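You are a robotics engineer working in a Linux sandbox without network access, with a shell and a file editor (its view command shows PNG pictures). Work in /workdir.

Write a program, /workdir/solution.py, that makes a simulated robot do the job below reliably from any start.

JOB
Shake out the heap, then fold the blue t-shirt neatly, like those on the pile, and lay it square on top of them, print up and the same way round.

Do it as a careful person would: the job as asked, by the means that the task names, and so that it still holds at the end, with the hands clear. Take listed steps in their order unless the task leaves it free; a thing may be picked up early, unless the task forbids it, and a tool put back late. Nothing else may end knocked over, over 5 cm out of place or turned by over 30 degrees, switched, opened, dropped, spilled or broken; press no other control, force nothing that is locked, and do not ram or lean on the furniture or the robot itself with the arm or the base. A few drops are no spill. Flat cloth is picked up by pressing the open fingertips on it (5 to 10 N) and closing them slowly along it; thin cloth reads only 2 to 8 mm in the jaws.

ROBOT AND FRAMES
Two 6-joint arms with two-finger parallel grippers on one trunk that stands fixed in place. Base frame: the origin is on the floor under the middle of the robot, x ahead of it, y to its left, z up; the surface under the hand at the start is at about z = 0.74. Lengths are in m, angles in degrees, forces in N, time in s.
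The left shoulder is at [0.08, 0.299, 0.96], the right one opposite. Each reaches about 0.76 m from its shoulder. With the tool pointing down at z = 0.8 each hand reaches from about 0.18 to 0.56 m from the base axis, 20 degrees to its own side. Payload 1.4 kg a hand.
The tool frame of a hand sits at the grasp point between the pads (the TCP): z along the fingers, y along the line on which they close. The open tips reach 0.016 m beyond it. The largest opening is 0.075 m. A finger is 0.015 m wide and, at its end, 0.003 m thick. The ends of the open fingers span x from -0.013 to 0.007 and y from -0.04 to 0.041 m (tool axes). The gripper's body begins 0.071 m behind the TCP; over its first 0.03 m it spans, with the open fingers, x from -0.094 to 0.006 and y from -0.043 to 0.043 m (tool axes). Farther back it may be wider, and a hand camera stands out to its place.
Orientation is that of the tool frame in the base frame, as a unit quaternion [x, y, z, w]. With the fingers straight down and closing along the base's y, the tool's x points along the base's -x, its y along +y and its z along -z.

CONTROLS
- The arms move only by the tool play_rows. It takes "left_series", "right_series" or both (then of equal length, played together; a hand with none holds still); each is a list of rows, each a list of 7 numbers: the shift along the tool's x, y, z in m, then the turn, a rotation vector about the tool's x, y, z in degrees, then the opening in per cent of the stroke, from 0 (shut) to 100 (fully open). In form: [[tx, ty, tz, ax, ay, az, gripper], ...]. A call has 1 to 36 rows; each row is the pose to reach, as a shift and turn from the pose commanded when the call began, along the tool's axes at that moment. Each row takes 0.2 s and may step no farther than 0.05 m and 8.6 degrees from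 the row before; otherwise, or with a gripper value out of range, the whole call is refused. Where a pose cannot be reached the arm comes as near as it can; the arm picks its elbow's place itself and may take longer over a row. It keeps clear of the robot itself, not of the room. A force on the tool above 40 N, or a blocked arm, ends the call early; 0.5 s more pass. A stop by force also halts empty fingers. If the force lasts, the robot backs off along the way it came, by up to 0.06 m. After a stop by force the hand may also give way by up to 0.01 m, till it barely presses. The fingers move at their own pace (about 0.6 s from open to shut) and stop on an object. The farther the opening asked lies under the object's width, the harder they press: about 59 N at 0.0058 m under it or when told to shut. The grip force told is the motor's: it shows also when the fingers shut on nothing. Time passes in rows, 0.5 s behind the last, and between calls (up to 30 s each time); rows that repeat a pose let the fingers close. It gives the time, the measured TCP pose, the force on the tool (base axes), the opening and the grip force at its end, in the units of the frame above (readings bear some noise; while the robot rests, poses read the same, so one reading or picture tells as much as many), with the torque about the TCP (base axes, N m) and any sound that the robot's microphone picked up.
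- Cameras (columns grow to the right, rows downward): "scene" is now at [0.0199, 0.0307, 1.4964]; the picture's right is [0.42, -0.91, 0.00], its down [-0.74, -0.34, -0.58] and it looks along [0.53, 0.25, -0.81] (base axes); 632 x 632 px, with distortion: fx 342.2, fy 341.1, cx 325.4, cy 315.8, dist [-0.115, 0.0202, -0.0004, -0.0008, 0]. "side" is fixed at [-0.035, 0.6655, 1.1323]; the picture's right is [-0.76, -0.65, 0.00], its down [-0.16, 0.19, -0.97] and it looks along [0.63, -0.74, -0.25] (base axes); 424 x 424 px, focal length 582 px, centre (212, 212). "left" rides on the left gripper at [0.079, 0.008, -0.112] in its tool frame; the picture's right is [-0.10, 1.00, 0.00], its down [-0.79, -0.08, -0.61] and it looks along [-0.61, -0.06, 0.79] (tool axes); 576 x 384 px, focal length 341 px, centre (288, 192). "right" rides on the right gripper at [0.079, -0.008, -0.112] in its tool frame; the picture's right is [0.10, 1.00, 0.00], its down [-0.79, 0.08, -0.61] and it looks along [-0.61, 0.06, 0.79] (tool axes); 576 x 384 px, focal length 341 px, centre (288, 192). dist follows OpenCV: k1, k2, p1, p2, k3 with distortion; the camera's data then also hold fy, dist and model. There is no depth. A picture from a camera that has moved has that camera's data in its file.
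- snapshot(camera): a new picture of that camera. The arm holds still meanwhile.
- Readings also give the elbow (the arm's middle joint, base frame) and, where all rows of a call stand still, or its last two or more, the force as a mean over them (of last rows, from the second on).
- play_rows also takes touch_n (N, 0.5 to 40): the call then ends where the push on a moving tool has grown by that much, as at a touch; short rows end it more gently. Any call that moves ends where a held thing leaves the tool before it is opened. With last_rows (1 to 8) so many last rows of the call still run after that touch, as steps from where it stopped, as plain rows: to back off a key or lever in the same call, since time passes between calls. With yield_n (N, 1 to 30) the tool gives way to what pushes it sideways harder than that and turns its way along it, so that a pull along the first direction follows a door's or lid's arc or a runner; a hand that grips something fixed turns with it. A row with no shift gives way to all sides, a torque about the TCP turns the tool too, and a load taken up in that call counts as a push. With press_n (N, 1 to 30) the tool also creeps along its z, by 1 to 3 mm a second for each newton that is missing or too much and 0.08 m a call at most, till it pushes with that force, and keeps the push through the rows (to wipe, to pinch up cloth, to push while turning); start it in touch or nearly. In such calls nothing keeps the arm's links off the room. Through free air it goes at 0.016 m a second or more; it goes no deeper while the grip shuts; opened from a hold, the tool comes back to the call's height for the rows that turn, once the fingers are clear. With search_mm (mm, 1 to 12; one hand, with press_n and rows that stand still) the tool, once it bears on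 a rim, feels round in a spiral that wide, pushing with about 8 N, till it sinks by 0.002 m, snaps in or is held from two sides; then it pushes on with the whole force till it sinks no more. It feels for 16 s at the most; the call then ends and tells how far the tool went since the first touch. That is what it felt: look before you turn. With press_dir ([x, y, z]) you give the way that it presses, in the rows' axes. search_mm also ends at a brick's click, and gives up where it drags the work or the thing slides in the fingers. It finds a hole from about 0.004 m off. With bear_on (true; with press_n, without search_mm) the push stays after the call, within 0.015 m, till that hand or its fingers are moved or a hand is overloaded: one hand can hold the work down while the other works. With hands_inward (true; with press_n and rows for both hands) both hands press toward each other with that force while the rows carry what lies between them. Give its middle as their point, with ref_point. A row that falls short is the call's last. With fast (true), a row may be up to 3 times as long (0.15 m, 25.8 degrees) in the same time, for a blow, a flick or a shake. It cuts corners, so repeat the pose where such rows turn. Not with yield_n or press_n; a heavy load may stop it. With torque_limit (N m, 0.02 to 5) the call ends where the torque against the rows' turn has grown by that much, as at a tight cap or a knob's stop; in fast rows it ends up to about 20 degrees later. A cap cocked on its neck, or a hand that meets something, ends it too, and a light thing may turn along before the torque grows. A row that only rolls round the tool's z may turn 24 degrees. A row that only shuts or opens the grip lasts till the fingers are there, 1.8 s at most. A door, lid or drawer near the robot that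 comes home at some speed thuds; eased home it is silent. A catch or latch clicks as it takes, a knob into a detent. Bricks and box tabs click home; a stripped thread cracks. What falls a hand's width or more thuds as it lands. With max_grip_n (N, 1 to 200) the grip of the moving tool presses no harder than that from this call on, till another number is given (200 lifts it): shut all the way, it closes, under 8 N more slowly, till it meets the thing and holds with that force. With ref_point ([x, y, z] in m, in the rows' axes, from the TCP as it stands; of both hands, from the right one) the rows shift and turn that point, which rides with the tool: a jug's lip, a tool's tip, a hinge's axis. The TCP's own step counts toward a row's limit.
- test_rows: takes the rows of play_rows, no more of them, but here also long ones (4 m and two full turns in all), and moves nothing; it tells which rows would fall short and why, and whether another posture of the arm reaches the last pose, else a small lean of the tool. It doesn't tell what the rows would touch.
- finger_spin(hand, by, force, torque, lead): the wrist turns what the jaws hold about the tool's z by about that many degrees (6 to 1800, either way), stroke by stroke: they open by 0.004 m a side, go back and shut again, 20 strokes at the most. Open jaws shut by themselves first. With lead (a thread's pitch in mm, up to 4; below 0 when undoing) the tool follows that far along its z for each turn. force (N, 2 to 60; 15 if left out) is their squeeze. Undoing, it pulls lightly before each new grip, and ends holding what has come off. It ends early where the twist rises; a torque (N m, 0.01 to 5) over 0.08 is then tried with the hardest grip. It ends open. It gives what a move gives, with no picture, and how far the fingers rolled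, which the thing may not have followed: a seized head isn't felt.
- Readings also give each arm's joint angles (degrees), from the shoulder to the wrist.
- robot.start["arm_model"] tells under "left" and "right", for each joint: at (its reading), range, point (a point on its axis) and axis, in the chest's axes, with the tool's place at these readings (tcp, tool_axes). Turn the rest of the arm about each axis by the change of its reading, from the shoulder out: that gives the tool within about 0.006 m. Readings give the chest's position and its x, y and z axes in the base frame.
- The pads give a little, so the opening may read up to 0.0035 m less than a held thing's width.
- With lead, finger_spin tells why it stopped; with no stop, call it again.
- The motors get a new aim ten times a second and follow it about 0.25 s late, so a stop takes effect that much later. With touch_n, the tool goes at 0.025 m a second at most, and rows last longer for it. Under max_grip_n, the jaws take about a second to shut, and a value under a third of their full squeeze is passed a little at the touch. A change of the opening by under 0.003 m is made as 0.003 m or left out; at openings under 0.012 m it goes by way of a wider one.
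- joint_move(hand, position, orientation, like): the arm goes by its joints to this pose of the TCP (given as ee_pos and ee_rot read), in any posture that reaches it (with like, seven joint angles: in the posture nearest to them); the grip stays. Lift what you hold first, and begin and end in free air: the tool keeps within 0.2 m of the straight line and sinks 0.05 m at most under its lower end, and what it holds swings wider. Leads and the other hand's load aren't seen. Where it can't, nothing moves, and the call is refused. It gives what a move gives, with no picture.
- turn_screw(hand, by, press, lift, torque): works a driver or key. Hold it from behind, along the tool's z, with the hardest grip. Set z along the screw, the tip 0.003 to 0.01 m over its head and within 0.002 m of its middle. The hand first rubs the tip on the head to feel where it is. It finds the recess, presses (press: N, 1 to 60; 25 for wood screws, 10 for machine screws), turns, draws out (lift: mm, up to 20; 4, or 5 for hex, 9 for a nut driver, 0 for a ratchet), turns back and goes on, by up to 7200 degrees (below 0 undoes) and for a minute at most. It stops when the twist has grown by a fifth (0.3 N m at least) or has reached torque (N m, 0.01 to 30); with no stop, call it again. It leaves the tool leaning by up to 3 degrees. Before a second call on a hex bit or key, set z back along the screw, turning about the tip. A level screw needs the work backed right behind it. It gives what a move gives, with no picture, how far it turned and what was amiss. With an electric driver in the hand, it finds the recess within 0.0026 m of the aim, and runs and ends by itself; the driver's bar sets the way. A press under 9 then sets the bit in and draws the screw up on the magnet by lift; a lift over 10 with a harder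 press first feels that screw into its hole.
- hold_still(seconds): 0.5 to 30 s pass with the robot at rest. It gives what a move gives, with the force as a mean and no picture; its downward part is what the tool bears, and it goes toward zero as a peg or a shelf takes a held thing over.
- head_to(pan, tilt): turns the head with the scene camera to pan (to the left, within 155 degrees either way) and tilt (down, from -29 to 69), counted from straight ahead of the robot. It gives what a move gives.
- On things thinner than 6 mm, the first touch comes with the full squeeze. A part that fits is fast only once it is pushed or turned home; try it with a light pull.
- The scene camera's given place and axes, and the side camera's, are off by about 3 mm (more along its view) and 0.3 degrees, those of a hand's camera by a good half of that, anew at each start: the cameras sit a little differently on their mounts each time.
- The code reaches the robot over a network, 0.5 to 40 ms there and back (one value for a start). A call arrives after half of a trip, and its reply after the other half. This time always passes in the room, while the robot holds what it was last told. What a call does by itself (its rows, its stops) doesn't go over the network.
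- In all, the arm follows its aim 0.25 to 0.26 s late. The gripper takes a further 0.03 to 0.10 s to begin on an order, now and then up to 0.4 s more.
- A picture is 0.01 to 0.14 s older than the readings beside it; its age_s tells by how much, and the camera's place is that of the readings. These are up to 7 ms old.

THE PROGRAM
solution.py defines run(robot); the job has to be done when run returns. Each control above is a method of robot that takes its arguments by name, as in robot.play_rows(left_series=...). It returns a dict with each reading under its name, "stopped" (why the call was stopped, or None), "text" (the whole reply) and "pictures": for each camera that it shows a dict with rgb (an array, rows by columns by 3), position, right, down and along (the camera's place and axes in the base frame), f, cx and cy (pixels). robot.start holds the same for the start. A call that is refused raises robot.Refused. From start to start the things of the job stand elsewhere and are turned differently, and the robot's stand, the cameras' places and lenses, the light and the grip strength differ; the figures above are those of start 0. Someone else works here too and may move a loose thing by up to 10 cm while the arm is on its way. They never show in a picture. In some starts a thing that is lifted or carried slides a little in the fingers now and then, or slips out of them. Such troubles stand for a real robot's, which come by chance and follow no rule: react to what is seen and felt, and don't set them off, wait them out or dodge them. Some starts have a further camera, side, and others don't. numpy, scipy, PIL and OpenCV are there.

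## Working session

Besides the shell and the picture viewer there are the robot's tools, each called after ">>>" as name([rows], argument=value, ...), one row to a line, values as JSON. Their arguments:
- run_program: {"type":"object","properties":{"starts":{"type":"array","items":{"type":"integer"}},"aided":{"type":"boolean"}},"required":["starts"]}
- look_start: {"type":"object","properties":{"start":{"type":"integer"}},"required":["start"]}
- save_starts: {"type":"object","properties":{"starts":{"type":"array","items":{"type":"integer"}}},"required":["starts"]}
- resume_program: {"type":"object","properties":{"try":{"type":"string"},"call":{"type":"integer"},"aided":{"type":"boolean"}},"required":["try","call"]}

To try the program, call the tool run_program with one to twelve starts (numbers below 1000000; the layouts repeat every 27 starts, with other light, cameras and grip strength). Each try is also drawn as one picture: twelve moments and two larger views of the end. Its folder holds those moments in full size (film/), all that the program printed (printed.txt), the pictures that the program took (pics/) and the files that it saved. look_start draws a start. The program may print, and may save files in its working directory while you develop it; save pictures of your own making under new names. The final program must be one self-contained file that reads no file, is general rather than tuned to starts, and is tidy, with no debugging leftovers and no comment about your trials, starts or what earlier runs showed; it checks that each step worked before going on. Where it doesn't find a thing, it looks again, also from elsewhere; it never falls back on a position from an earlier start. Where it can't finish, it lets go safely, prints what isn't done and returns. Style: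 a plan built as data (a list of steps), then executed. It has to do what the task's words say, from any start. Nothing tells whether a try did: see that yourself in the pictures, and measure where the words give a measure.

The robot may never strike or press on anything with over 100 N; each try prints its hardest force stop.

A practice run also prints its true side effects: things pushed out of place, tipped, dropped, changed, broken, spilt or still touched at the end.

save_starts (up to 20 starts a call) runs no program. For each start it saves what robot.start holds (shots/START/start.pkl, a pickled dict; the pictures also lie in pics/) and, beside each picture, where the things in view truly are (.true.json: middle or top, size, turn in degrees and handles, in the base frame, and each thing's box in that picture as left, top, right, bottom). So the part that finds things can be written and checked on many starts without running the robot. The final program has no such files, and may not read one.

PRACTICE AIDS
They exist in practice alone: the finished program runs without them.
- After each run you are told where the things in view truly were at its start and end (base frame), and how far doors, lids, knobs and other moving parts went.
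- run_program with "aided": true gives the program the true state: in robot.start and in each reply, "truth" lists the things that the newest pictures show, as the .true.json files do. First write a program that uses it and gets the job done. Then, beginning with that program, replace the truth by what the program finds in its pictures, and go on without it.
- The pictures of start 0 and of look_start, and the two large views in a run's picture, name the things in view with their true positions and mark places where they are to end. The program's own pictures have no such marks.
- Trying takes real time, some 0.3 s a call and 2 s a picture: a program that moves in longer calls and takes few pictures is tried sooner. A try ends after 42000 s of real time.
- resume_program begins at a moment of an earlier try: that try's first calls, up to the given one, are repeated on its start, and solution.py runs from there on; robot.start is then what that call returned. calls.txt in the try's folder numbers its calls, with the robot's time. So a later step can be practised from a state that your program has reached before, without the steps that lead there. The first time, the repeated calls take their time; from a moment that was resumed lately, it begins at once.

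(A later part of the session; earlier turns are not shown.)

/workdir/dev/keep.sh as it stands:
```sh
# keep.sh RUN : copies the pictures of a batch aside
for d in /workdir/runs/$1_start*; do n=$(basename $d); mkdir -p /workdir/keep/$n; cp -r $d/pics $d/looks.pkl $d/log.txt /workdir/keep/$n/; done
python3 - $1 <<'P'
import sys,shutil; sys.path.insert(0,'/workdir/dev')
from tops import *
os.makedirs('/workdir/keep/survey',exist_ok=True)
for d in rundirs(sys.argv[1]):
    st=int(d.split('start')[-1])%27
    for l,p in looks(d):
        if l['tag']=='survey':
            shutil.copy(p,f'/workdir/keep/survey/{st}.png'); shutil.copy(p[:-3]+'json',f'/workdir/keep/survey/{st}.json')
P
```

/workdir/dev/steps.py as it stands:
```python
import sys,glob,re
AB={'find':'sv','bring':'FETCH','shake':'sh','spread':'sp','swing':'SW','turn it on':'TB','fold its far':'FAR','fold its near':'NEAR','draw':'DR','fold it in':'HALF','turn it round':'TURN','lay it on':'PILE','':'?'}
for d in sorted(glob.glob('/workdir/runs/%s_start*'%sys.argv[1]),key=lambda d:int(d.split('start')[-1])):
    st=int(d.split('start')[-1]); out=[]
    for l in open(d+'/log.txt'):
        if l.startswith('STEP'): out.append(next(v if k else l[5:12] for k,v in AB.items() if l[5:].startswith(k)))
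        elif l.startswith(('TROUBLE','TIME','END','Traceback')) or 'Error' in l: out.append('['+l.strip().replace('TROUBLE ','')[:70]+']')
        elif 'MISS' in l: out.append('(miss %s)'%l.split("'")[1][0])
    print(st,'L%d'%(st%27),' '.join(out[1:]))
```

>>> run_program(starts=[215,217,220,224,226,229,231,235,238,239,240,241], aided=true)

```text
start 215: the program ran to its end; ended at 254 s after 169 calls; force stops 0; side effects: none; picture: runs/042_start215/film.png
truly, at the start (base frame, m): blue t-shirt middle [0.47, 0.311, 0.775], its own corners (two of the hem, then the upper outer ends) [[0.475, 0.392, 0.742], [0.493, 0.316, 0.741], [0.372, 0.294, 0.741], [0.543, 0.372, 0.743]], the middle of its top edge [0.417, 0.22, 0.741], 17% lying open; folded blue t-shirt middle [0.44, -0.287, 0.783], turned -76.0 degrees; folded blue t-shirt middle [0.432, -0.282, 0.762], turned -79.0 degrees; shirt board middle [0.429, -0.288, 0.746], turned -78.0 degrees
truly, at the end (base frame, m): blue t-shirt middle [0.436, -0.286, 0.808], its own corners (two of the hem, then the upper outer ends) [[0.522, -0.207, 0.795], [0.533, -0.272, 0.806], [0.432, -0.309, 0.812], [0.431, -0.299, 0.82]], the middle of its top edge [0.546, -0.266, 0.795], 27% lying open; folded blue t-shirt middle [0.44, -0.287, 0.783], turned -76.0 degrees; folded blue t-shirt middle [0.432, -0.283, 0.762], turned -79.0 degrees; shirt board middle [0.429, -0.288, 0.746], turned -78.0 degrees

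start 217: the program ran to its end; ended at 282 s after 144 calls; force stops 0; side effects: none; picture: runs/042_start217/film.png
truly, at the start (base frame, m): blue t-shirt middle [0.448, 0.26, 0.777], its own corners (two of the hem, then the upper outer ends) [[0.38, 0.248, 0.742], [0.425, 0.277, 0.742], [0.559, 0.27, 0.741], [0.434, 0.197, 0.745]], the middle of its top edge [0.482, 0.253, 0.797], 16% lying open; folded blue t-shirt middle [0.435, -0.306, 0.783], turned -104.0 degrees; folded blue t-shirt middle [0.431, -0.3, 0.762], turned -107.0 degrees; shirt board middle [0.426, -0.303, 0.746], turned -105.0 degrees
truly, at the end (base frame, m): blue t-shirt middle [0.443, 0.096, 0.749], its own corners (two of the hem, then the upper outer ends) [[0.551, -0.065, 0.743], [0.284, -0.107, 0.744], [0.357, 0.205, 0.742], [0.635, 0.198, 0.741]], the middle of its top edge [0.483, 0.274, 0.742], 70% lying open; folded blue t-shirt middle [0.435, -0.306, 0.783], turned -104.0 degrees; folded blue t-shirt middle [0.431, -0.3, 0.762], turned -107.0 degrees; shirt board middle [0.426, -0.303, 0.746], turned -105.0 degrees
Could not spread the shirt: stopped in row 13 (right hand): the held thing left the tool; the commanded pose is now the measured one.

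start 220: the program ran to its end; ended at 209 s after 139 calls; force stops 0; side effects: none; picture: runs/042_start220/film.png
truly, at the start (base frame, m): blue t-shirt middle [0.47, 0.261, 0.775], its own corners (two of the hem, then the upper outer ends) [[0.475, 0.341, 0.742], [0.493, 0.266, 0.741], [0.372, 0.244, 0.741], [0.543, 0.322, 0.743]], the middle of its top edge [0.417, 0.17, 0.741], 17% lying open; folded blue t-shirt middle [0.392, -0.326, 0.783], turned -91.0 degrees; folded blue t-shirt middle [0.386, -0.32, 0.762], turned -93.0 degrees; shirt board middle [0.381, -0.324, 0.746], turned -92.0 degrees
truly, at the end (base frame, m): blue t-shirt middle [0.382, -0.329, 0.807], its own corners (two of the hem, then the upper outer ends) [[0.509, -0.25, 0.802], [0.491, -0.348, 0.803], [0.334, -0.418, 0.816], [0.363, -0.343, 0.804]], the middle of its top edge [0.496, -0.304, 0.801], 28% lying open; folded blue t-shirt middle [0.393, -0.326, 0.783], turned -91.0 degrees; folded blue t-shirt middle [0.387, -0.32, 0.762], turned -93.0 degrees; shirt board middle [0.381, -0.324, 0.746], turned -92.0 degrees

start 224: the program ran to its end; ended at 259 s after 162 calls; force stops 0; side effects: none; picture: runs/042_start224/film.png
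truly, at the start (base frame, m): blue t-shirt middle [0.383, 0.284, 0.777], its own corners (two of the hem, then the upper outer ends) [[0.423, 0.341, 0.742], [0.412, 0.288, 0.742], [0.312, 0.199, 0.741], [0.348, 0.339, 0.745]], the middle of its top edge [0.355, 0.265, 0.797], 17% lying open; shirt board middle [0.697, -0.131, 0.746], turned -56.0 degrees; folded blue t-shirt middle [0.699, -0.125, 0.762], turned -58.0 degrees; folded blue t-shirt middle [0.707, -0.126, 0.783], turned -55.0 degrees
truly, at the end (base frame, m): blue t-shirt middle [0.706, -0.142, 0.81], its own corners (two of the hem, then the upper outer ends) [[0.774, -0.037, 0.795], [0.808, -0.107, 0.8], [0.71, -0.179, 0.809], [0.678, -0.159, 0.798]], the middle of its top edge [0.786, -0.067, 0.796], 26% lying open
Could not lay it on the pile: the fingers do not catch all layers.

start 226: the program ran to its end; ended at 318 s after 176 calls; force stops 0; side effects: none; picture: runs/042_start226/film.png
truly, at the start (base frame, m): blue t-shirt middle [0.448, 0.31, 0.777], its own corners (two of the hem, then the upper outer ends) [[0.38, 0.298, 0.742], [0.425, 0.328, 0.742], [0.559, 0.32, 0.741], [0.434, 0.247, 0.745]], the middle of its top edge [0.482, 0.303, 0.797], 16% lying open; folded blue t-shirt middle [0.401, -0.295, 0.783], turned -94.0 degrees; folded blue t-shirt middle [0.395, -0.288, 0.762], turned -97.0 degrees; shirt board middle [0.39, -0.292, 0.746], turned -95.0 degrees
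truly, at the end (base frame, m): blue t-shirt middle [0.341, 0.198, 0.749], its own corners (two of the hem, then the upper outer ends) [[0.333, 0.466, 0.751], [0.469, 0.243, 0.755], [0.304, -0.049, 0.756], [0.515, 0.32, 0.746]], the middle of its top edge [0.418, 0.06, 0.742], 51% lying open; folded blue t-shirt middle [0.401, -0.295, 0.783], turned -94.0 degrees; folded blue t-shirt middle [0.395, -0.288, 0.762], turned -97.0 degrees; shirt board middle [0.39, -0.292, 0.746], turned -95.0 degrees

start 229: the program ran to its end; ended at 291 s after 140 calls; force stops 0; side effects: none; picture: runs/042_start229/film.png
truly, at the start (base frame, m): blue t-shirt middle [0.383, 0.284, 0.777], its own corners (two of the hem, then the upper outer ends) [[0.423, 0.341, 0.742], [0.412, 0.288, 0.742], [0.312, 0.199, 0.741], [0.348, 0.339, 0.745]], the middle of its top edge [0.355, 0.265, 0.797], 17% lying open
truly, at the end (base frame, m): blue t-shirt middle [0.318, 0.241, 0.753], its own corners (two of the hem, then the upper outer ends) [[0.343, 0.026, 0.743], [0.413, 0.086, 0.742], [0.371, 0.368, 0.744], [0.344, 0.32, 0.786]], the middle of its top edge [0.254, 0.374, 0.758], 42% lying open

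start 231: the program ran to its end; ended at 291 s after 169 calls; force stops 0; side effects: none; picture: runs/042_start231/film.png
truly, at the start (base frame, m): blue t-shirt middle [0.383, 0.284, 0.777], its own corners (two of the hem, then the upper outer ends) [[0.423, 0.341, 0.742], [0.412, 0.288, 0.742], [0.312, 0.199, 0.741], [0.348, 0.339, 0.745]], the middle of its top edge [0.355, 0.265, 0.797], 17% lying open
truly, at the end (base frame, m): blue t-shirt middle [0.492, 0.14, 0.759], its own corners (two of the hem, then the upper outer ends) [[0.41, 0.199, 0.783], [0.46, 0.24, 0.742], [0.484, 0.309, 0.749], [0.514, -0.005, 0.759]], the middle of its top edge [0.495, 0.183, 0.784], 28% lying open
Could not lay it on the pile: the fingers do not catch all layers.

start 235: the program ran to its end; ended at 298 s after 145 calls; force stops 1, the hardest at 40 N; side effects: none; picture: runs/042_start235/film.png
truly, at the start (base frame, m): blue t-shirt middle [0.5, 0.278, 0.775], its own corners (two of the hem, then the upper outer ends) [[0.496, 0.198, 0.742], [0.477, 0.274, 0.741], [0.598, 0.295, 0.741], [0.427, 0.218, 0.743]], the middle of its top edge [0.553, 0.37, 0.741], 17% lying open; folded blue t-shirt middle [0.465, -0.294, 0.783], turned -89.0 degrees; folded blue t-shirt middle [0.459, -0.289, 0.762], turned -91.0 degrees; shirt board middle [0.455, -0.293, 0.746], turned -90.0 degrees
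truly, at the end (base frame, m): blue t-shirt middle [0.357, 0.177, 0.749], its own corners (two of the hem, then the upper outer ends) [[0.461, 0.237, 0.753], [0.343, 0.443, 0.742], [0.565, 0.29, 0.748], [0.316, -0.049, 0.76]], the middle of its top edge [0.447, 0.031, 0.742], 56% lying open; folded blue t-shirt middle [0.465, -0.294, 0.783], turned -89.0 degrees
Could not swing it out flat: stopped in row 6 (right hand): the force on the tool passed its limit at 40 N (the readings are from after the stop); the commanded pose is now the measured one.

start 238: the program ran to its end; ended at 222 s after 139 calls; force stops 0; side effects: none; picture: runs/042_start238/film.png
truly, at the start (base frame, m): blue t-shirt middle [0.47, 0.261, 0.775], its own corners (two of the hem, then the upper outer ends) [[0.475, 0.341, 0.742], [0.493, 0.266, 0.741], [0.372, 0.244, 0.741], [0.543, 0.322, 0.743]], the middle of its top edge [0.417, 0.17, 0.741], 17% lying open; folded blue t-shirt middle [0.443, -0.306, 0.783], turned -90.0 degrees; folded blue t-shirt middle [0.438, -0.3, 0.762], turned -93.0 degrees; shirt board middle [0.433, -0.305, 0.746], turned -92.0 degrees
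truly, at the end (base frame, m): blue t-shirt middle [0.438, -0.308, 0.807], its own corners (two of the hem, then the upper outer ends) [[0.557, -0.248, 0.795], [0.539, -0.348, 0.803], [0.392, -0.393, 0.812], [0.428, -0.331, 0.811]], the middle of its top edge [0.56, -0.294, 0.801], 28% lying open; folded blue t-shirt middle [0.444, -0.305, 0.783], turned -90.0 degrees; folded blue t-shirt middle [0.438, -0.299, 0.762], turned -93.0 degrees; shirt board middle [0.433, -0.305, 0.746], turned -92.0 degrees

start 239: the program ran to its end; ended at 220 s after 144 calls; force stops 0; side effects: none; picture: runs/042_start239/film.png
truly, at the start (base frame, m): blue t-shirt middle [0.383, 0.284, 0.777], its own corners (two of the hem, then the upper outer ends) [[0.423, 0.341, 0.742], [0.412, 0.288, 0.742], [0.312, 0.199, 0.741], [0.348, 0.339, 0.745]], the middle of its top edge [0.355, 0.265, 0.797], 17% lying open; shirt board middle [0.714, -0.097, 0.746], turned -54.0 degrees; folded blue t-shirt middle [0.715, -0.09, 0.762], turned -56.0 degrees; folded blue t-shirt middle [0.723, -0.091, 0.783], turned -53.0 degrees
truly, at the end (base frame, m): blue t-shirt middle [0.731, -0.095, 0.809], its own corners (two of the hem, then the upper outer ends) [[0.796, 0.01, 0.805], [0.835, -0.032, 0.801], [0.709, -0.097, 0.798], [0.742, -0.121, 0.803]], the middle of its top edge [0.813, -0.037, 0.799], 26% lying open

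start 240: the program ran to its end; ended at 282 s after 135 calls; force stops 0; side effects: none; picture: runs/042_start240/film.png
truly, at the start (base frame, m): blue t-shirt middle [0.45, 0.278, 0.775], its own corners (two of the hem, then the upper outer ends) [[0.446, 0.198, 0.742], [0.427, 0.274, 0.741], [0.548, 0.295, 0.741], [0.377, 0.218, 0.743]], the middle of its top edge [0.503, 0.37, 0.741], 17% lying open; folded blue t-shirt middle [0.45, -0.296, 0.783], turned -92.0 degrees; folded blue t-shirt middle [0.444, -0.29, 0.762], turned -94.0 degrees; shirt board middle [0.439, -0.294, 0.746], turned -93.0 degrees
truly, at the end (base frame, m): blue t-shirt middle [0.347, 0.191, 0.751], its own corners (two of the hem, then the upper outer ends) [[0.386, 0.124, 0.742], [0.285, -0.07, 0.747], [0.549, 0.066, 0.741], [0.318, 0.396, 0.752]], the middle of its top edge [0.458, 0.337, 0.742], 56% lying open; folded blue t-shirt middle [0.45, -0.296, 0.783], turned -92.0 degrees; folded blue t-shirt middle [0.444, -0.29, 0.762], turned -94.0 degrees; shirt board middle [0.439, -0.294, 0.746], turned -93.0 degrees

start 241: the program ran to its end; ended at 329 s after 200 calls; force stops 0; side effects: none; picture: runs/042_start241/film.png
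truly, at the start (base frame, m): blue t-shirt middle [0.383, 0.284, 0.777], its own corners (two of the hem, then the upper outer ends) [[0.423, 0.341, 0.742], [0.412, 0.288, 0.742], [0.312, 0.199, 0.741], [0.348, 0.339, 0.745]], the middle of its top edge [0.355, 0.265, 0.797], 17% lying open
truly, at the end (base frame, m): blue t-shirt middle [0.712, -0.135, 0.811], its own corners (two of the hem, then the upper outer ends) [[0.728, -0.057, 0.795], [0.814, -0.089, 0.797], [0.746, -0.201, 0.81], [0.71, -0.146, 0.798]], the middle of its top edge [0.79, -0.055, 0.795], 27% lying open
Could not lay it on the pile: the fingers do not catch all layers.
```

```bash
cd /workdir && sh dev/keep.sh 042; python3 dev/steps.py 042; python3 dev/judge.py 042 2>&1 | tail -40
```

```text
215 L26 sh sp sp SW SW FAR NEAR DR HALF TURN PILE [END 254.0]
217 L1 sh sp sp [stopped in row 13 (right hand): the held thing left the tool; the comm] sp sp sp sp sp SW sp [TIME UP] [END 281.5]
220 L4 sh sp SW FAR NEAR DR HALF TURN PILE [END 209.2]
224 L8 sh sp sp SW FAR NEAR DR HALF TURN PILE [the fingers do not catch all layers] PILE [END 258.7]
226 L10 sh sp sp SW TB FAR NEAR DR HALF TURN sp sp sp sp [TIME UP] [END 317.6]
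229 L13 sh sp sp sp sp sp sp sp sp sp [TIME UP] [END 291.5]
231 L15 sh sp sp SW FAR NEAR DR HALF TURN PILE [the fingers do not catch all layers] PILE FETCH sh sp [TIME UP] [END 290.7]
235 L19 sh sp sp sp sp sp SW [stopped in row 6 (right hand): the force on the tool passed its limit ] sp sp sp sp [TIME UP] [END 298.0]
238 L22 sh sp SW FAR NEAR DR HALF TURN PILE [END 222.4]
239 L23 sh sp sp SW FAR NEAR DR HALF TURN PILE [END 220.2]
240 L24 sh sp sp sp sp sp sp sp sp [TIME UP] [END 282.2]
241 L25 sh sp sp sp SW TB FAR NEAR DR HALF TURN PILE [the fingers do not catch all layers] PILE [END 328.6]
   placed held corners [[-107, -103], [-95, 105], [88, -43], [88, 80]] neck [97 -3] hem [[105, 33], [88, -28]] high 101 mean 26
   placed held corners [[-111, -108], [-94, 105], [97, -108], [89, 80]] neck [98 -1] hem [[106, 32], [93, -45]] high 45 mean 17
   placed held corners [[-111, -109], [-97, 103], [110, -98], [87, 86]] neck [99  2] hem [[106, 33], [94, -44]] high 45 mean 17
   final corners [[-111, -109], [-97, 103], [110, -98], [87, 86]] neck [99  2] hem [[106, 33], [94, -44]] high 45 mean 17
042_start226
   packet sides [215 195 210 209] high 46
   packet sides [217 201 203 198] high 44
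042_start231
   packet sides [170 222 203 230] high 45
   packet sides [231 175 218 201] high 42
   final corners [[-36, 443], [109, 266], [251, 367], [138, 549]] neck [181 308] hem [[193, 345], [120, 332]] high -13 mean -39
   placed held corners [[-104, -92], [-101, 92], [121, -35], [107, 84]] neck [115  -3] hem [[94, 27], [60, -43]] high 91 mean 24
   placed held corners [[-104, -92], [-101, 92], [121, -35], [107, 84]] neck [115  -3] hem [[94, 27], [60, -43]] high 91 mean 23
   placed held corners [[-103, -111], [-100, 94], [105, -99], [109, 83]] neck [116  -4] hem [[94, 26], [62, -50]] high 61 mean 15
   placed held corners [[-102, -110], [-101, 94], [106, -94], [108, 96]] neck [118   6] hem [[96, 35], [62, -45]] high 60 mean 16
   final corners [[-102, -110], [-101, 94], [106, -94], [108, 96]] neck [118   6] hem [[96, 35], [62, -45]] high 60 mean 16
042_start238
   packet sides [210 197 214 206] high 44
   packet sides [214 197 219 205] high 39
   placed held corners [[-101, -116], [-113, 98], [109, -83], [97, 111]] neck [113   8] hem [[112, 57], [91, -40]] high 38 mean 14
   placed held corners [[-101, -115], [-112, 99], [106, -94], [98, 112]] neck [114  11] hem [[113, 58], [95, -41]] high 42 mean 14
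   placed held corners [[-102, -114], [-112, 99], [105, -95], [98, 112]] neck [116  11] hem [[114, 57], [95, -43]] high 41 mean 14
   placed held corners [[-102, -114], [-112, 99], [105, -95], [98, 112]] neck [116  11] hem [[113, 57], [95, -43]] high 41 mean 14
   final corners [[-102, -114], [-112, 99], [105, -95], [98, 112]] neck [116  11] hem [[113, 57], [95, -43]] high 41 mean 14
042_start239
   packet sides [202 224 198 228] high 47
   packet sides [231 203 235 188] high 39
   placed held corners [[-92, -107], [-96, 92], [125, -12], [112, 95]] neck [101 -11] hem [[119, 32], [109, -5]] high 107 mean 25
   placed held corners [[-92, -110], [-96, 92], [137, -83], [112, 95]] neck [103 -13] hem [[119, 30], [124, -22]] high 67 mean 15
   placed held corners [[-91, -111], [-97, 93], [136, -82], [110, 101]] neck [104 -11] hem [[119, 37], [125, -20]] high 67 mean 16
   final corners [[-91, -111], [-97, 93], [136, -82], [110, 101]] neck [104 -11] hem [[119, 37], [125, -20]] high 67 mean 16
042_start241
   packet sides [212 221 201 215] high 57
   packet sides [218 214 226 197] high 55
   final corners [[-5, 264], [-87, 449], [199, 352], [87, 544]] neck [101 292] hem [[138, 320], [53, 286]] high 2 mean -39
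   placed held corners [[-108, -83], [-102, 116], [84, -65], [93, 110]] neck [99 -1] hem [[70, 45], [88, -44]] high 97 mean 25
   placed held corners [[-101, -98], [-94, 103], [87, -82], [106, 90]] neck [103 -22] hem [[69, 29], [92, -64]] high 97 mean 25
   placed held corners [[-101, -101], [-93, 103], [102, -102], [106, 90]] neck [108 -20] hem [[69, 29], [97, -59]] high 58 mean 17
   placed held corners [[-102, -102], [-95, 102], [103, -102], [106, 92]] neck [109 -19] hem [[69, 29], [97, -59]] high 58 mean 18
   final corners [[-102, -102], [-95, 102], [103, -102], [106, 92]] neck [109 -19] hem [[69, 29], [97, -59]] high 58 mean 18
```

```bash
cd /workdir && python3 dev/judge.py 042 2>&1 | grep -E "^042|final"; for s in 215 220 224 226 231 238 239 241; do echo == $s; grep -E "off |stack|packet \[|TROUBLE" runs/042_start$s/log.txt; done; S=300 C=6 python3 dev/all.py 042 "packet,inspect:hand,final" 215 220 224 226 231 238 239 241
```

```text
042_start215
   final corners [[-105, -100], [-109, 107], [125, -87], [96, 103]] neck [108  -5] hem [[99, 58], [94, -8]] high 40 mean 15
042_start220
   final corners [[-103, -110], [-116, 104], [107, -100], [108, 111]] neck [103  24] hem [[115, 78], [98, -20]] high 41 mean 14
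042_start224
   final corners [[-33, 262], [-187, 406], [-58, 559], [113, 403]] neck [ 48 342] hem [[78, 356], [11, 314]] high -11 mean -39
   final corners [[-111, -109], [-97, 103], [110, -98], [87, 86]] neck [99  2] hem [[106, 33], [94, -44]] high 45 mean 17
042_start226
042_start231
   final corners [[-36, 443], [109, 266], [251, 367], [138, 549]] neck [181 308] hem [[193, 345], [120, 332]] high -13 mean -39
   final corners [[-102, -110], [-101, 94], [106, -94], [108, 96]] neck [118   6] hem [[96, 35], [62, -45]] high 60 mean 16
042_start238
   final corners [[-102, -114], [-112, 99], [105, -95], [98, 112]] neck [116  11] hem [[113, 57], [95, -43]] high 41 mean 14
042_start239
   final corners [[-91, -111], [-97, 93], [136, -82], [110, 101]] neck [104 -11] hem [[119, 37], [125, -20]] high 67 mean 16
042_start241
   final corners [[-5, 264], [-87, 449], [199, 352], [87, 544]] neck [101 292] hem [[138, 320], [53, 286]] high 2 mean -39
   final corners [[-102, -102], [-95, 102], [103, -102], [106, 92]] neck [109 -19] hem [[69, 29], [97, -59]] high 58 mean 18
== 215
  packet [0.536 0.035] -68.26019201313392 [0.238 0.214] fill 0.94 out 0.003 [-0.044 -0.012]
  packet [0.536 0.035] -68.26019201313392 [0.238 0.214] fill 0.94 out 0.003 [-0.044 -0.012]
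  packet [0.455 0.124] -8.819359247207988 [0.232 0.211] fill 0.94 out 0.002 [-0.044 -0.008]
  off [7. 5.]
  stack overhang 0.001 sun 0.0065 [0.005 0.006]
== 220
  packet [0.523 0.005] -84.33763295746782 [0.228 0.208] fill 0.95 out 0.006 [-0.055  0.01 ]
  packet [0.523 0.005] -84.33763295746782 [0.228 0.208] fill 0.95 out 0.006 [-0.055  0.01 ]
  packet [0.456 0.128] -6.475695868563562 [0.229 0.207] fill 0.94 out 0.006 [-0.059  0.007]
  off [ 8. -5.]
  stack overhang 0.007 sun 0.0059 [ 0.005 -0.004]
== 224
  packet [0.52 0.11] -63.8802880444546 [0.236 0.216] fill 0.94 out 0.001 [-0.065  0.018]
  packet [0.52 0.11] -63.8802880444546 [0.236 0.216] fill 0.94 out 0.001 [-0.065  0.018]
  packet [0.442 0.187] -8.488717537743874 [0.234 0.212] fill 0.93 out 0.002 [-0.065  0.017]
TROUBLE the fingers do not catch all layers
  packet [0.438 0.187] -7.602418804206387 [0.229 0.209] fill 0.94 out 0.004 [-0.063  0.017]
  off [-1. -5.]
  stack overhang 0.027 sun 0.0061 [ 0.    -0.008]
== 226
  packet [0.539 0.007] -75.93710863768767 [0.224 0.216] fill 0.95 out 0.004 [-0.043  0.01 ]
  packet [0.539 0.007] -75.93710863768767 [0.224 0.216] fill 0.95 out 0.004 [-0.043  0.01 ]
  packet [0.453 0.104] -10.705279172793865 [0.219 0.217] fill 0.93 out 0.008 [-0.043  0.014]
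  packet [0.453 0.104] -10.705279172793865 [0.219 0.217] fill 0.93 out 0.008 [-0.043  0.014]
== 231
  packet [0.522 0.099] -55.50911316642079 [0.238 0.211] fill 0.91 out 0.005 [-0.046  0.009]
  packet [0.522 0.099] -55.50911316642079 [0.238 0.211] fill 0.91 out 0.005 [-0.046  0.009]
  packet [0.449 0.161] -1.0999549173394048 [0.234 0.208] fill 0.93 out 0.005 [-0.046  0.008]
TROUBLE the fingers do not catch all layers
  packet [0.445 0.165] 2.2890957128589804 [0.228 0.209] fill 0.94 out 0.005 [-0.044  0.008]
  off [ 1. -1.]
== 238
  packet [0.515 0.022] -70.40064328846974 [0.239 0.21 ] fill 0.93 out 0.006 [-0.049  0.013]
  packet [0.515 0.022] -70.40064328846974 [0.239 0.21 ] fill 0.93 out 0.006 [-0.049  0.013]
  packet [0.436 0.109] -7.1978425213925625 [0.233 0.209] fill 0.94 out 0.006 [-0.05   0.012]
  off [ 7. -7.]
  stack overhang 0.011 sun 0.0059 [ 0.005 -0.005]
== 239
  packet [0.545 0.094] -51.566407985855115 [0.231 0.199] fill 0.95 out 0.003 [-0.06  0.01]
  packet [0.545 0.094] -51.566407985855115 [0.231 0.199] fill 0.95 out 0.003 [-0.06  0.01]
  packet [0.467 0.14 ] -9.13090626009783 [0.227 0.203] fill 0.95 out 0.002 [-0.06   0.009]
  off [-4. -9.]
  stack overhang 0.012 sun 0.0067 [-0.003 -0.011]
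== 241
  packet [0.506 0.09 ] -62.59119604526347 [0.233 0.217] fill 0.94 out 0.004 [-0.051  0.012]
  packet [0.506 0.09 ] -62.59119604526347 [0.233 0.217] fill 0.94 out 0.004 [-0.051  0.012]
  packet [0.426 0.159] -11.288343612066015 [0.23  0.215] fill 0.95 out 0.006 [-0.051  0.01 ]
TROUBLE the fingers do not catch all layers
  packet [0.424 0.157] -12.15563681027562 [0.227 0.218] fill 0.94 out 0.007 [-0.05  0.01]
  off [-7. 20.]
  off [4. 5.]
  stack overhang 0.017 sun 0.0050 [0.003 0.004]
```

View /workdir/tmp/a.jpg

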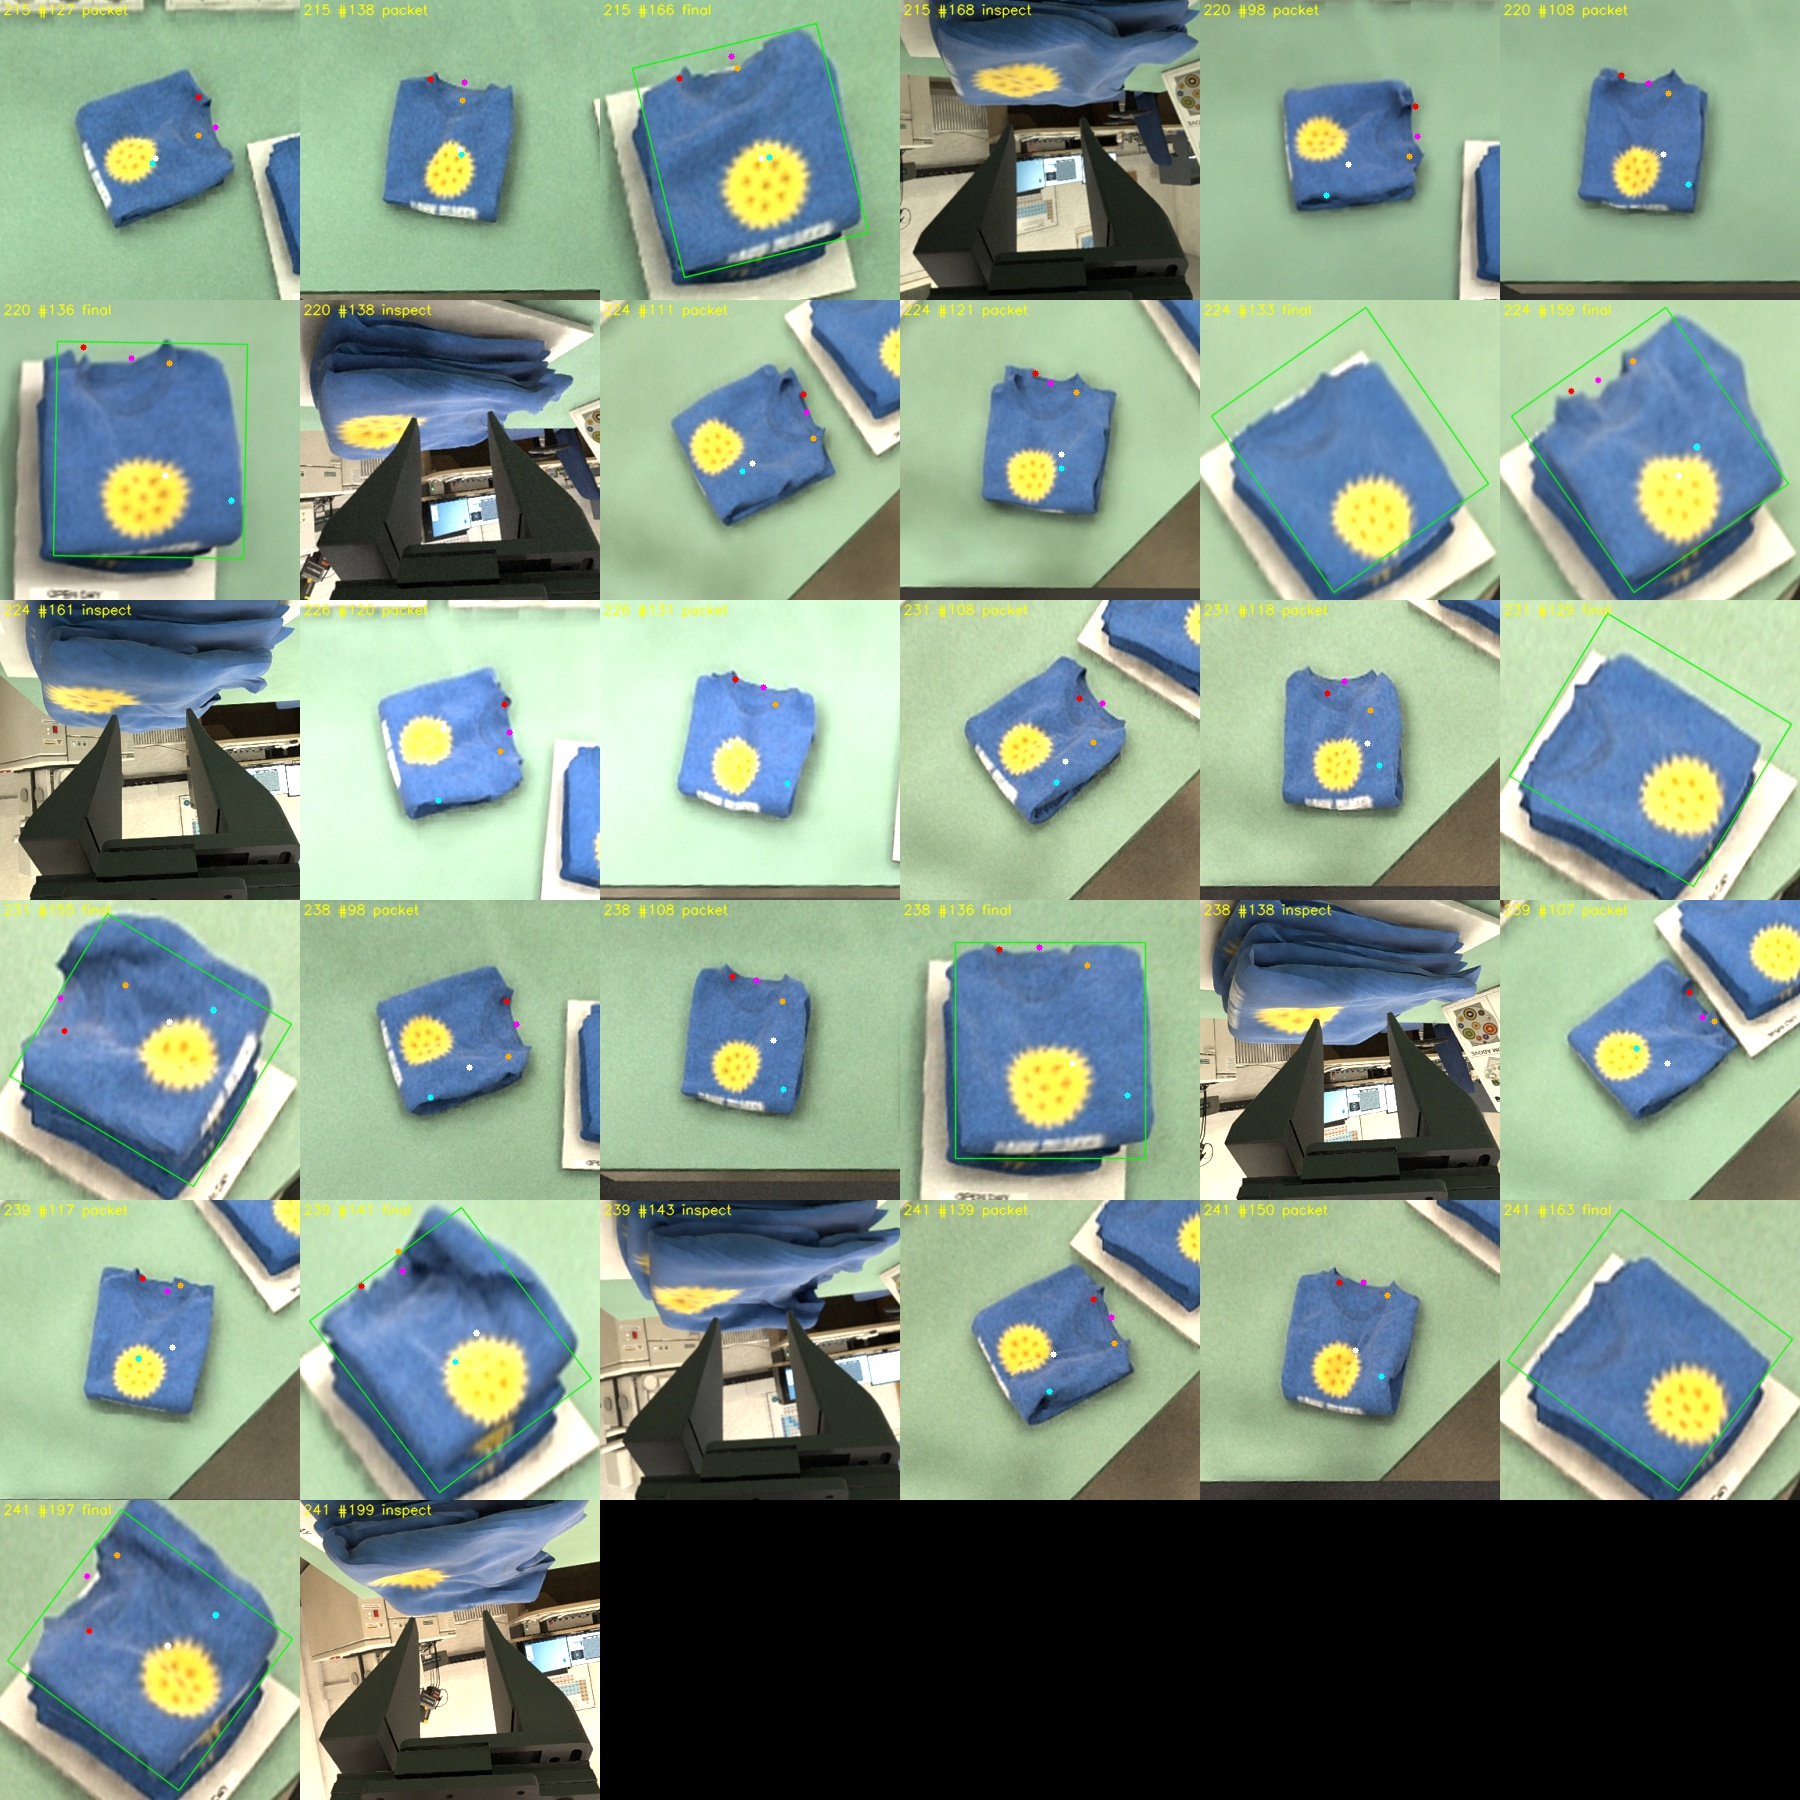

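```bash
cd /workdir && S=360 C=5 python3 dev/all.py 042 "hanging,placed held,final" 224 231 239 241; cat dev/all.py | head -60
```

```text
"""all.py RUN starts: the last stages, one row per try"""
exec(open('/workdir/dev/fin.py').read().split("if __name__")[0])
tags=sys.argv[2].split(','); S=int(os.environ.get('S',300)); ims=[]
for run in sys.argv[3:]:
    d='/workdir/runs/'+(run if '_' in run else sys.argv[1]+'_start'+run); P=pile_truth(d)
    for l,p in looks(d):
        tag=l['tag']; name=p.split('_')[-1][:-4]
        if (tag if name=='scene' else tag+':'+('side' if name=='side' else 'hand')) not in tags: continue
        cam=load(p); t=[t for t in (l['truth'] or []) if t['name']=='blue t-shirt']
        if name in HANDS: im=cv2.resize(cam["rgb"][:,96:480],(S,S),interpolation=cv2.INTER_AREA)
        elif name=='side' or tag in('hanging','draping'): im=crop(cam,t[0]['centre'] if t else [*(P[0]+0.12*unit(P[1])),0.95] if tag=='hanging' else [*P[0],0.8],0.3 if tag=='draping' else 0.2,S)[0]
        else:
            c,half,z=(P[0],0.17,0.812) if tag in('final','placed held') else (t[0]['centre'] if t else [0.44,0.1],0.27 if tag!='flat' else 0.31,0.748)
            cv=Canvas(cam,(c[0]-half,c[0]+half),(c[1]-half,c[1]+half),2*half/S,z); 
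            if tag in('final','placed held'): cv.line(to_base(*P,np.array([[1,1],[1,-1],[-1,-1],[-1,1]])*FOLDED/2),(0,190,0),True)
            cv.truth(l); im=cv2.resize(cv.im,(S,S))
        im=np.clip(im*1.35,0,255).astype(np.uint8); cv2.putText(im,f"{run} #{l['n']} {tag}",(3,14),0,0.45,(255,255,0),1,cv2.LINE_AA); ims.append(im)
sheet(ims,min(len(ims),int(os.environ.get('C',6))))
```

View /workdir/tmp/a.jpg

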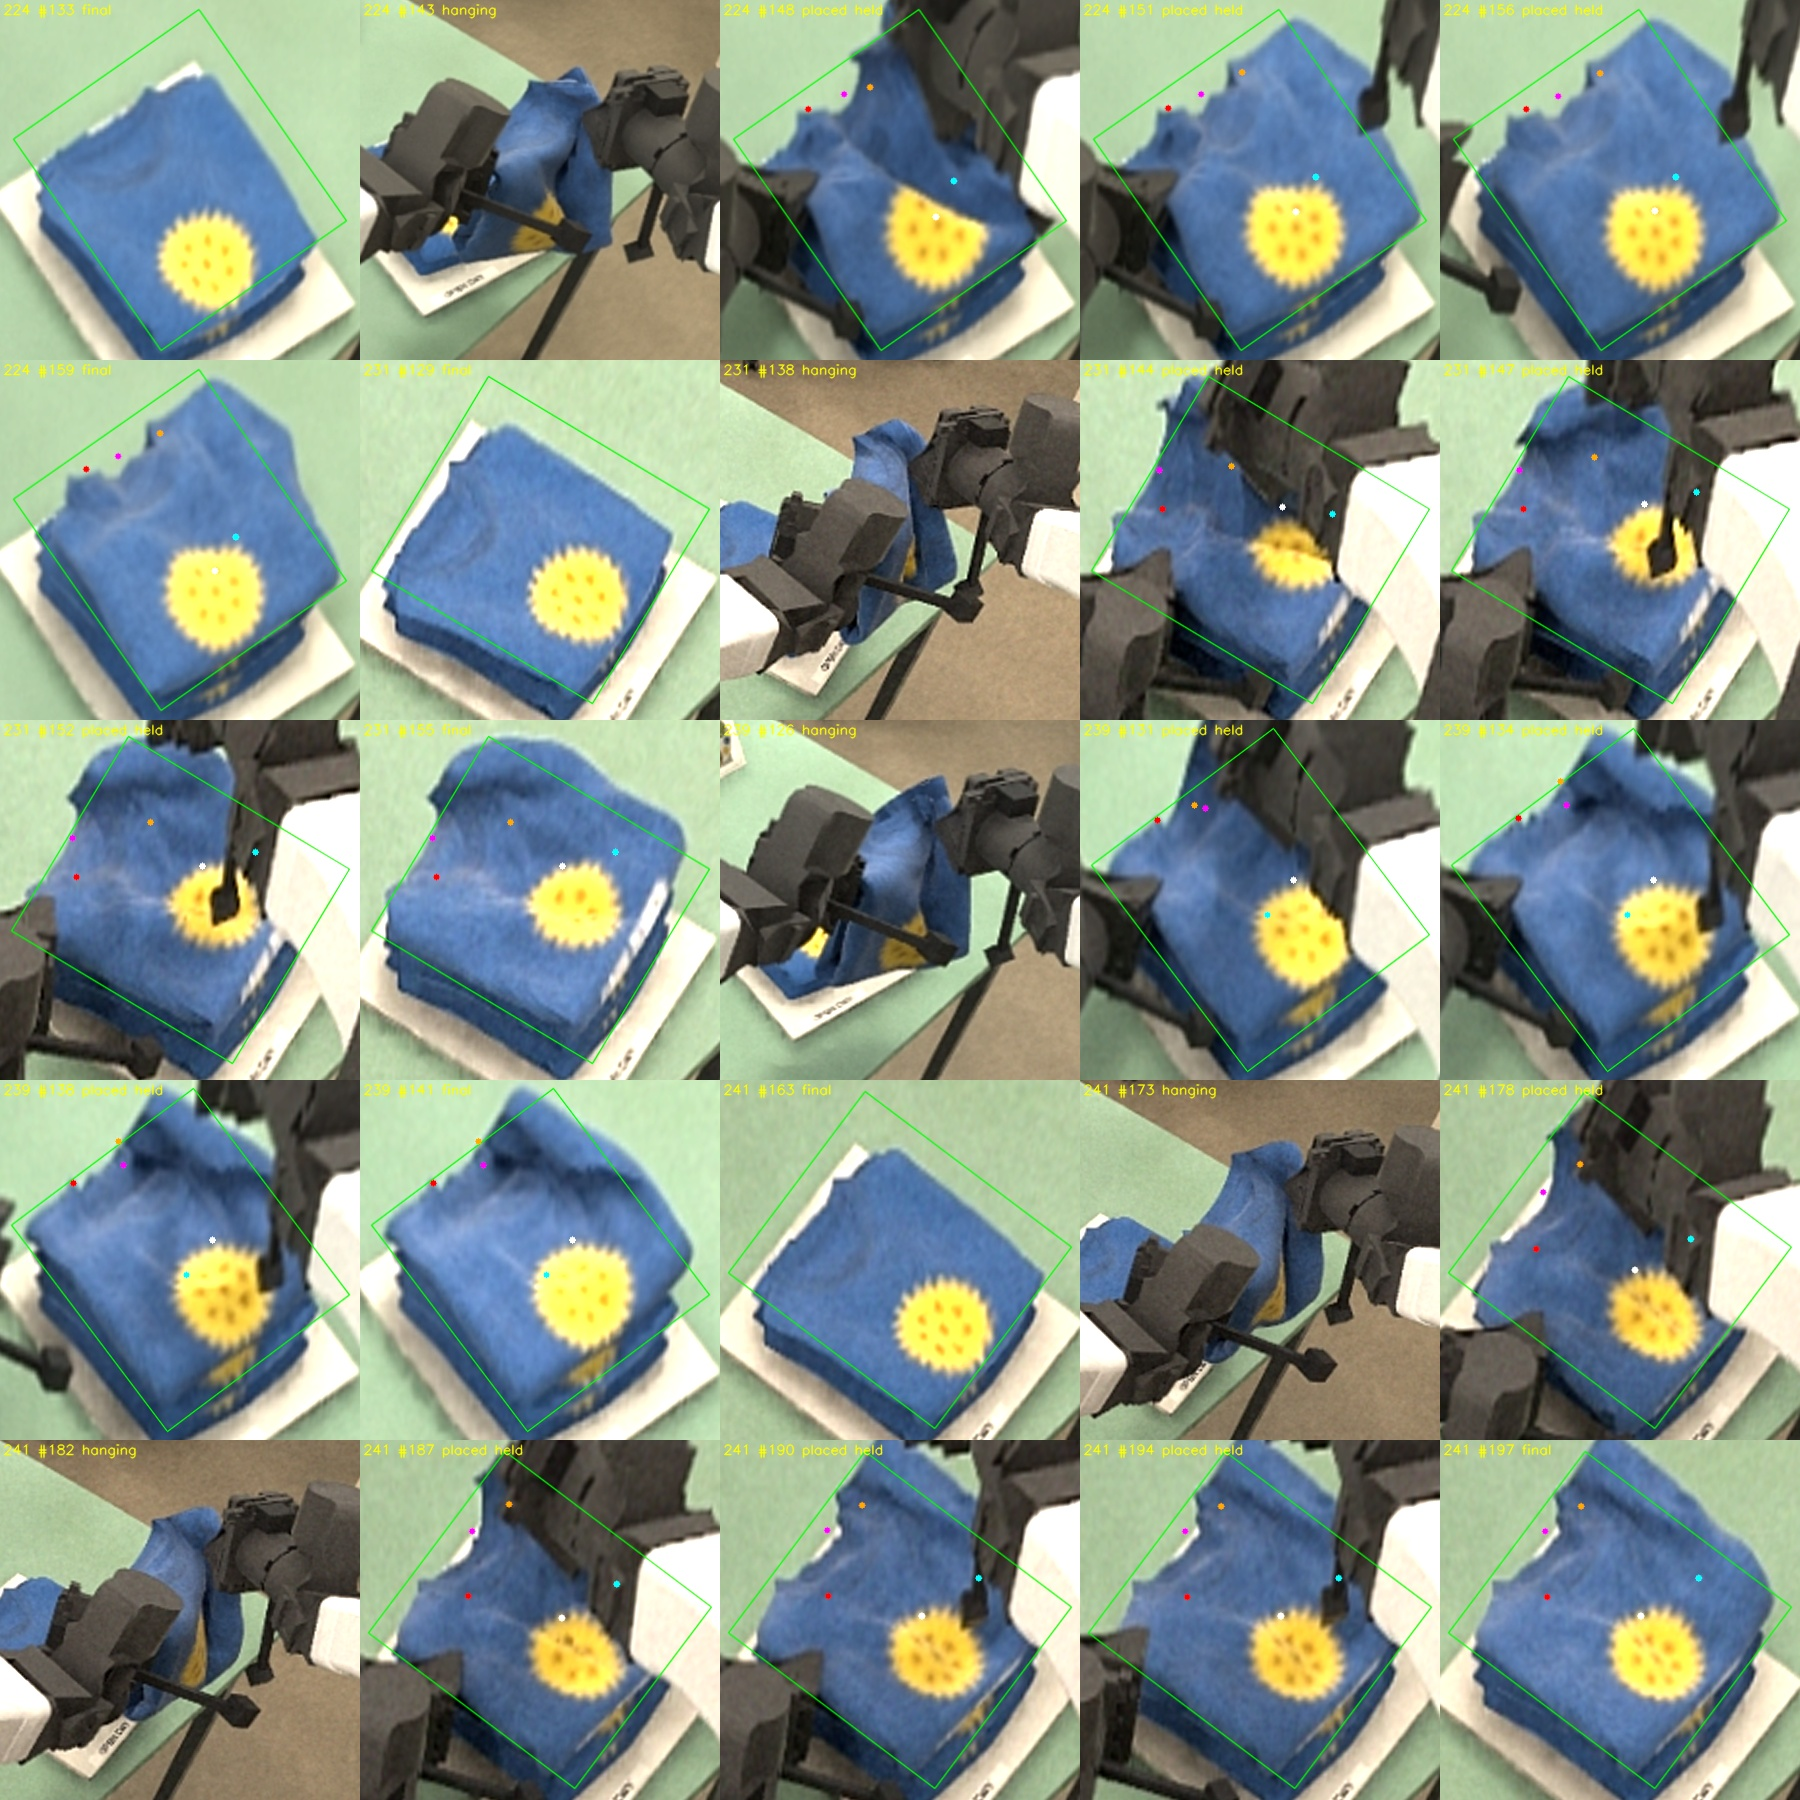

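```bash
cd /workdir && ls runs/042_start231/film runs/042_start239/film | head -40; S=450 C=4 python3 dev/all.py 042 "placed held:side,inspect:hand" 224 231 239 241; grep -A60 "STEP lay it on the pile" runs/042_start239/log.txt | cut -c1-200 | tail -45
```

```text
runs/042_start231/film:
00_0s.png
01_34s.png
02_54s.png
03_82s.png
04_107s.png
05_137s.png
06_163s.png
07_191s.png
08_216s.png
09_254s.png
10_271s.png
11_291s.png

runs/042_start239/film:
00_0s.png
01_17s.png
02_36s.png
03_58s.png
04_75s.png
05_100s.png
06_120s.png
07_138s.png
08_157s.png
09_178s.png
10_205s.png
11_220s.png
      r [0.512 0.052 0.76 ] y-49 t0 b62 err=[ 1  5 -3] F=[ 4  4 -4] w=6.8
  #123 LOOK scooped {'centre': [0.453, 0.139, 0.753], 'top_z': 0.78, 'own_corners': [[0.578, 0.159, 0.754], [0.569, 0.088, 0.752], [0.441, 0.16, 0.745], [0.459, 0.099, 0.754]], 'lies_open': 0.26, 'nec
  held {'left': array([0.175, 0.078]), 'right': array([ 0.173, -0.074])} sun [0.053 0.009] {'left': 0.7451022598807915, 'right': 0.7435467491039498}
  #124 t=196.1 real=1830 rows=23
      l [0.418 0.226 1.018] y31 t0 b-62 err=[ -1  -2 -11] F=[-1 -2 -4] w=7.0
      r [0.394 0.076 1.015] y60 t80 b-1 err=[-5  7 -2] F=[-1  3 -4] w=6.8
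  #125 t=199.2 real=1884 rows=13
      l [ 0.563 -0.115  1.018] y76 t0 b-62 err=[-2 -2  5] F=[-7  7 -4] w=7.0
      r [ 0.652 -0.238  1.015] y18 t80 b-1 err=[-7 12  1] F=[-9  1 -1] w=6.8
  #126 LOOK hanging {'centre': [0.581, -0.183, 0.955], 'top_z': 1.06, 'own_corners': [[0.617, -0.115, 1.007], [0.659, -0.168, 1.027], [0.58, -0.163, 0.928], [0.602, -0.198, 0.939]], 'lies_open': 0.13,
  #127 t=202.5 real=1951 rows=13
      l [0.734 0.01  0.828] y76 t0 b-74 err=[-5  2 -7] F=[-11   3   4] w=7.0
      r [ 0.787 -0.09   0.872] y39 t66 b-35 err=[-10   0  -9] F=[-13  -4   2] w=6.6
  #128 t=203.4 real=1972 rows=2
      l [0.74  0.008 0.828] y76 t0 b-74 err=[-1  0 11] F=[-12   4   4] w=7.0
      r [ 0.797 -0.09   0.872] y45 t66 b-41 err=[-5  4  4] F=[-16  -3   1] w=6.6
  #129 t=204.3 real=1993 rows=2
      l [0.74  0.008 0.803] y70 t0 b-74 err=[0 4 5] F=[-11   4   4] w=7.0
  #130 t=205.1 real=2007 rows=1
      l [0.74  0.008 0.796] y70 t0 b-74 err=[ 1  1 13] F=[-11   4   5] w=7.0
  #131 LOOK placed held {'centre': [0.725, -0.093, 0.818], 'top_z': 0.9, 'own_corners': [[0.799, 0.006, 0.806], [0.813, -0.029, 0.842], [0.709, -0.098, 0.798], [0.742, -0.122, 0.806]], 'lies_open': 0.
  off [-4. -9.]
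  #132 LOOK placed held {'centre': [0.725, -0.093, 0.818], 'top_z': 0.9, 'own_corners': [[0.799, 0.006, 0.806], [0.813, -0.029, 0.842], [0.709, -0.098, 0.798], [0.742, -0.122, 0.806]], 'lies_open': 0.
  #133 t=208.9 real=2074 rows=13
      r [ 0.816 -0.131  0.963] y13 t86 b0 err=[ -5   7 -41] F=[-1  0 -2] w=52.5
  #134 LOOK placed held {'centre': [0.732, -0.096, 0.808], 'top_z': 0.86, 'own_corners': [[0.8, 0.005, 0.806], [0.835, -0.034, 0.802], [0.709, -0.098, 0.798], [0.742, -0.122, 0.803]], 'lies_open': 0.2
  #135 t=209.7 real=2086 rows=1
      l [0.74  0.008 0.821] y70 t0 b-74 err=[  1   1 -10] F=[10 -4 -5] w=7.0
  #136 t=210.4 real=2097 rows=1
      l [0.74  0.008 0.833] y70 t0 b-74 err=[  0   1 -14] F=[11 -4 -5] w=7.0
  #137 t=212.3 real=2121 rows=6
      l [0.699 0.064 0.888] y70 t0 b-74 err=[  3   3 -15] F=[ 7 -2 -2] w=23.0
  #138 LOOK placed held {'centre': [0.731, -0.095, 0.809], 'top_z': 0.86, 'own_corners': [[0.796, 0.01, 0.805], [0.835, -0.032, 0.801], [0.709, -0.097, 0.798], [0.742, -0.121, 0.803]], 'lies_open': 0.
  #139 LOOK placed held {'centre': [0.731, -0.095, 0.809], 'top_z': 0.86, 'own_corners': [[0.796, 0.01, 0.805], [0.835, -0.032, 0.801], [0.709, -0.097, 0.798], [0.742, -0.121, 0.803]], 'lies_open': 0.
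  #140 t=215.1 real=2126 rows=8
      l [0.17  0.55  0.965] y60 t5 b0 err=[-1 -3 -2] F=[-2 -6 -3] w=38.1
      r [ 0.17  -0.55   0.965] y-60 t5 b0 err=[-4  3 -3] F=[-2  5 -4] w=37.1
  #141 LOOK final {'centre': [0.731, -0.095, 0.809], 'top_z': 0.86, 'own_corners': [[0.796, 0.01, 0.805], [0.835, -0.032, 0.801], [0.709, -0.097, 0.798], [0.742, -0.121, 0.803]], 'lies_open': 0.26, 'n
  stack overhang 0.012 sun 0.0067 [-0.003 -0.011]
  #142 t=218.0 real=2129 rows=11
      l [ 0.608 -0.023  0.87 ] y-30 t50 b0 err=[-4  0  6] F=[ 2 -2  0] w=38.1
  #143 LOOK inspect {'centre': [0.731, -0.095, 0.809], 'top_z': 0.86, 'own_corners': [[0.796, 0.01, 0.805], [0.835, -0.032, 0.801], [0.709, -0.097, 0.798], [0.742, -0.121, 0.803]], 'lies_open': 0.26, 
  #144 t=220.2 real=2131 rows=8
      l [0.17  0.55  0.965] y60 t5 b0 err=[ 7 10  1] F=[-3 -1 -2] w=38.1
END 220.2
```

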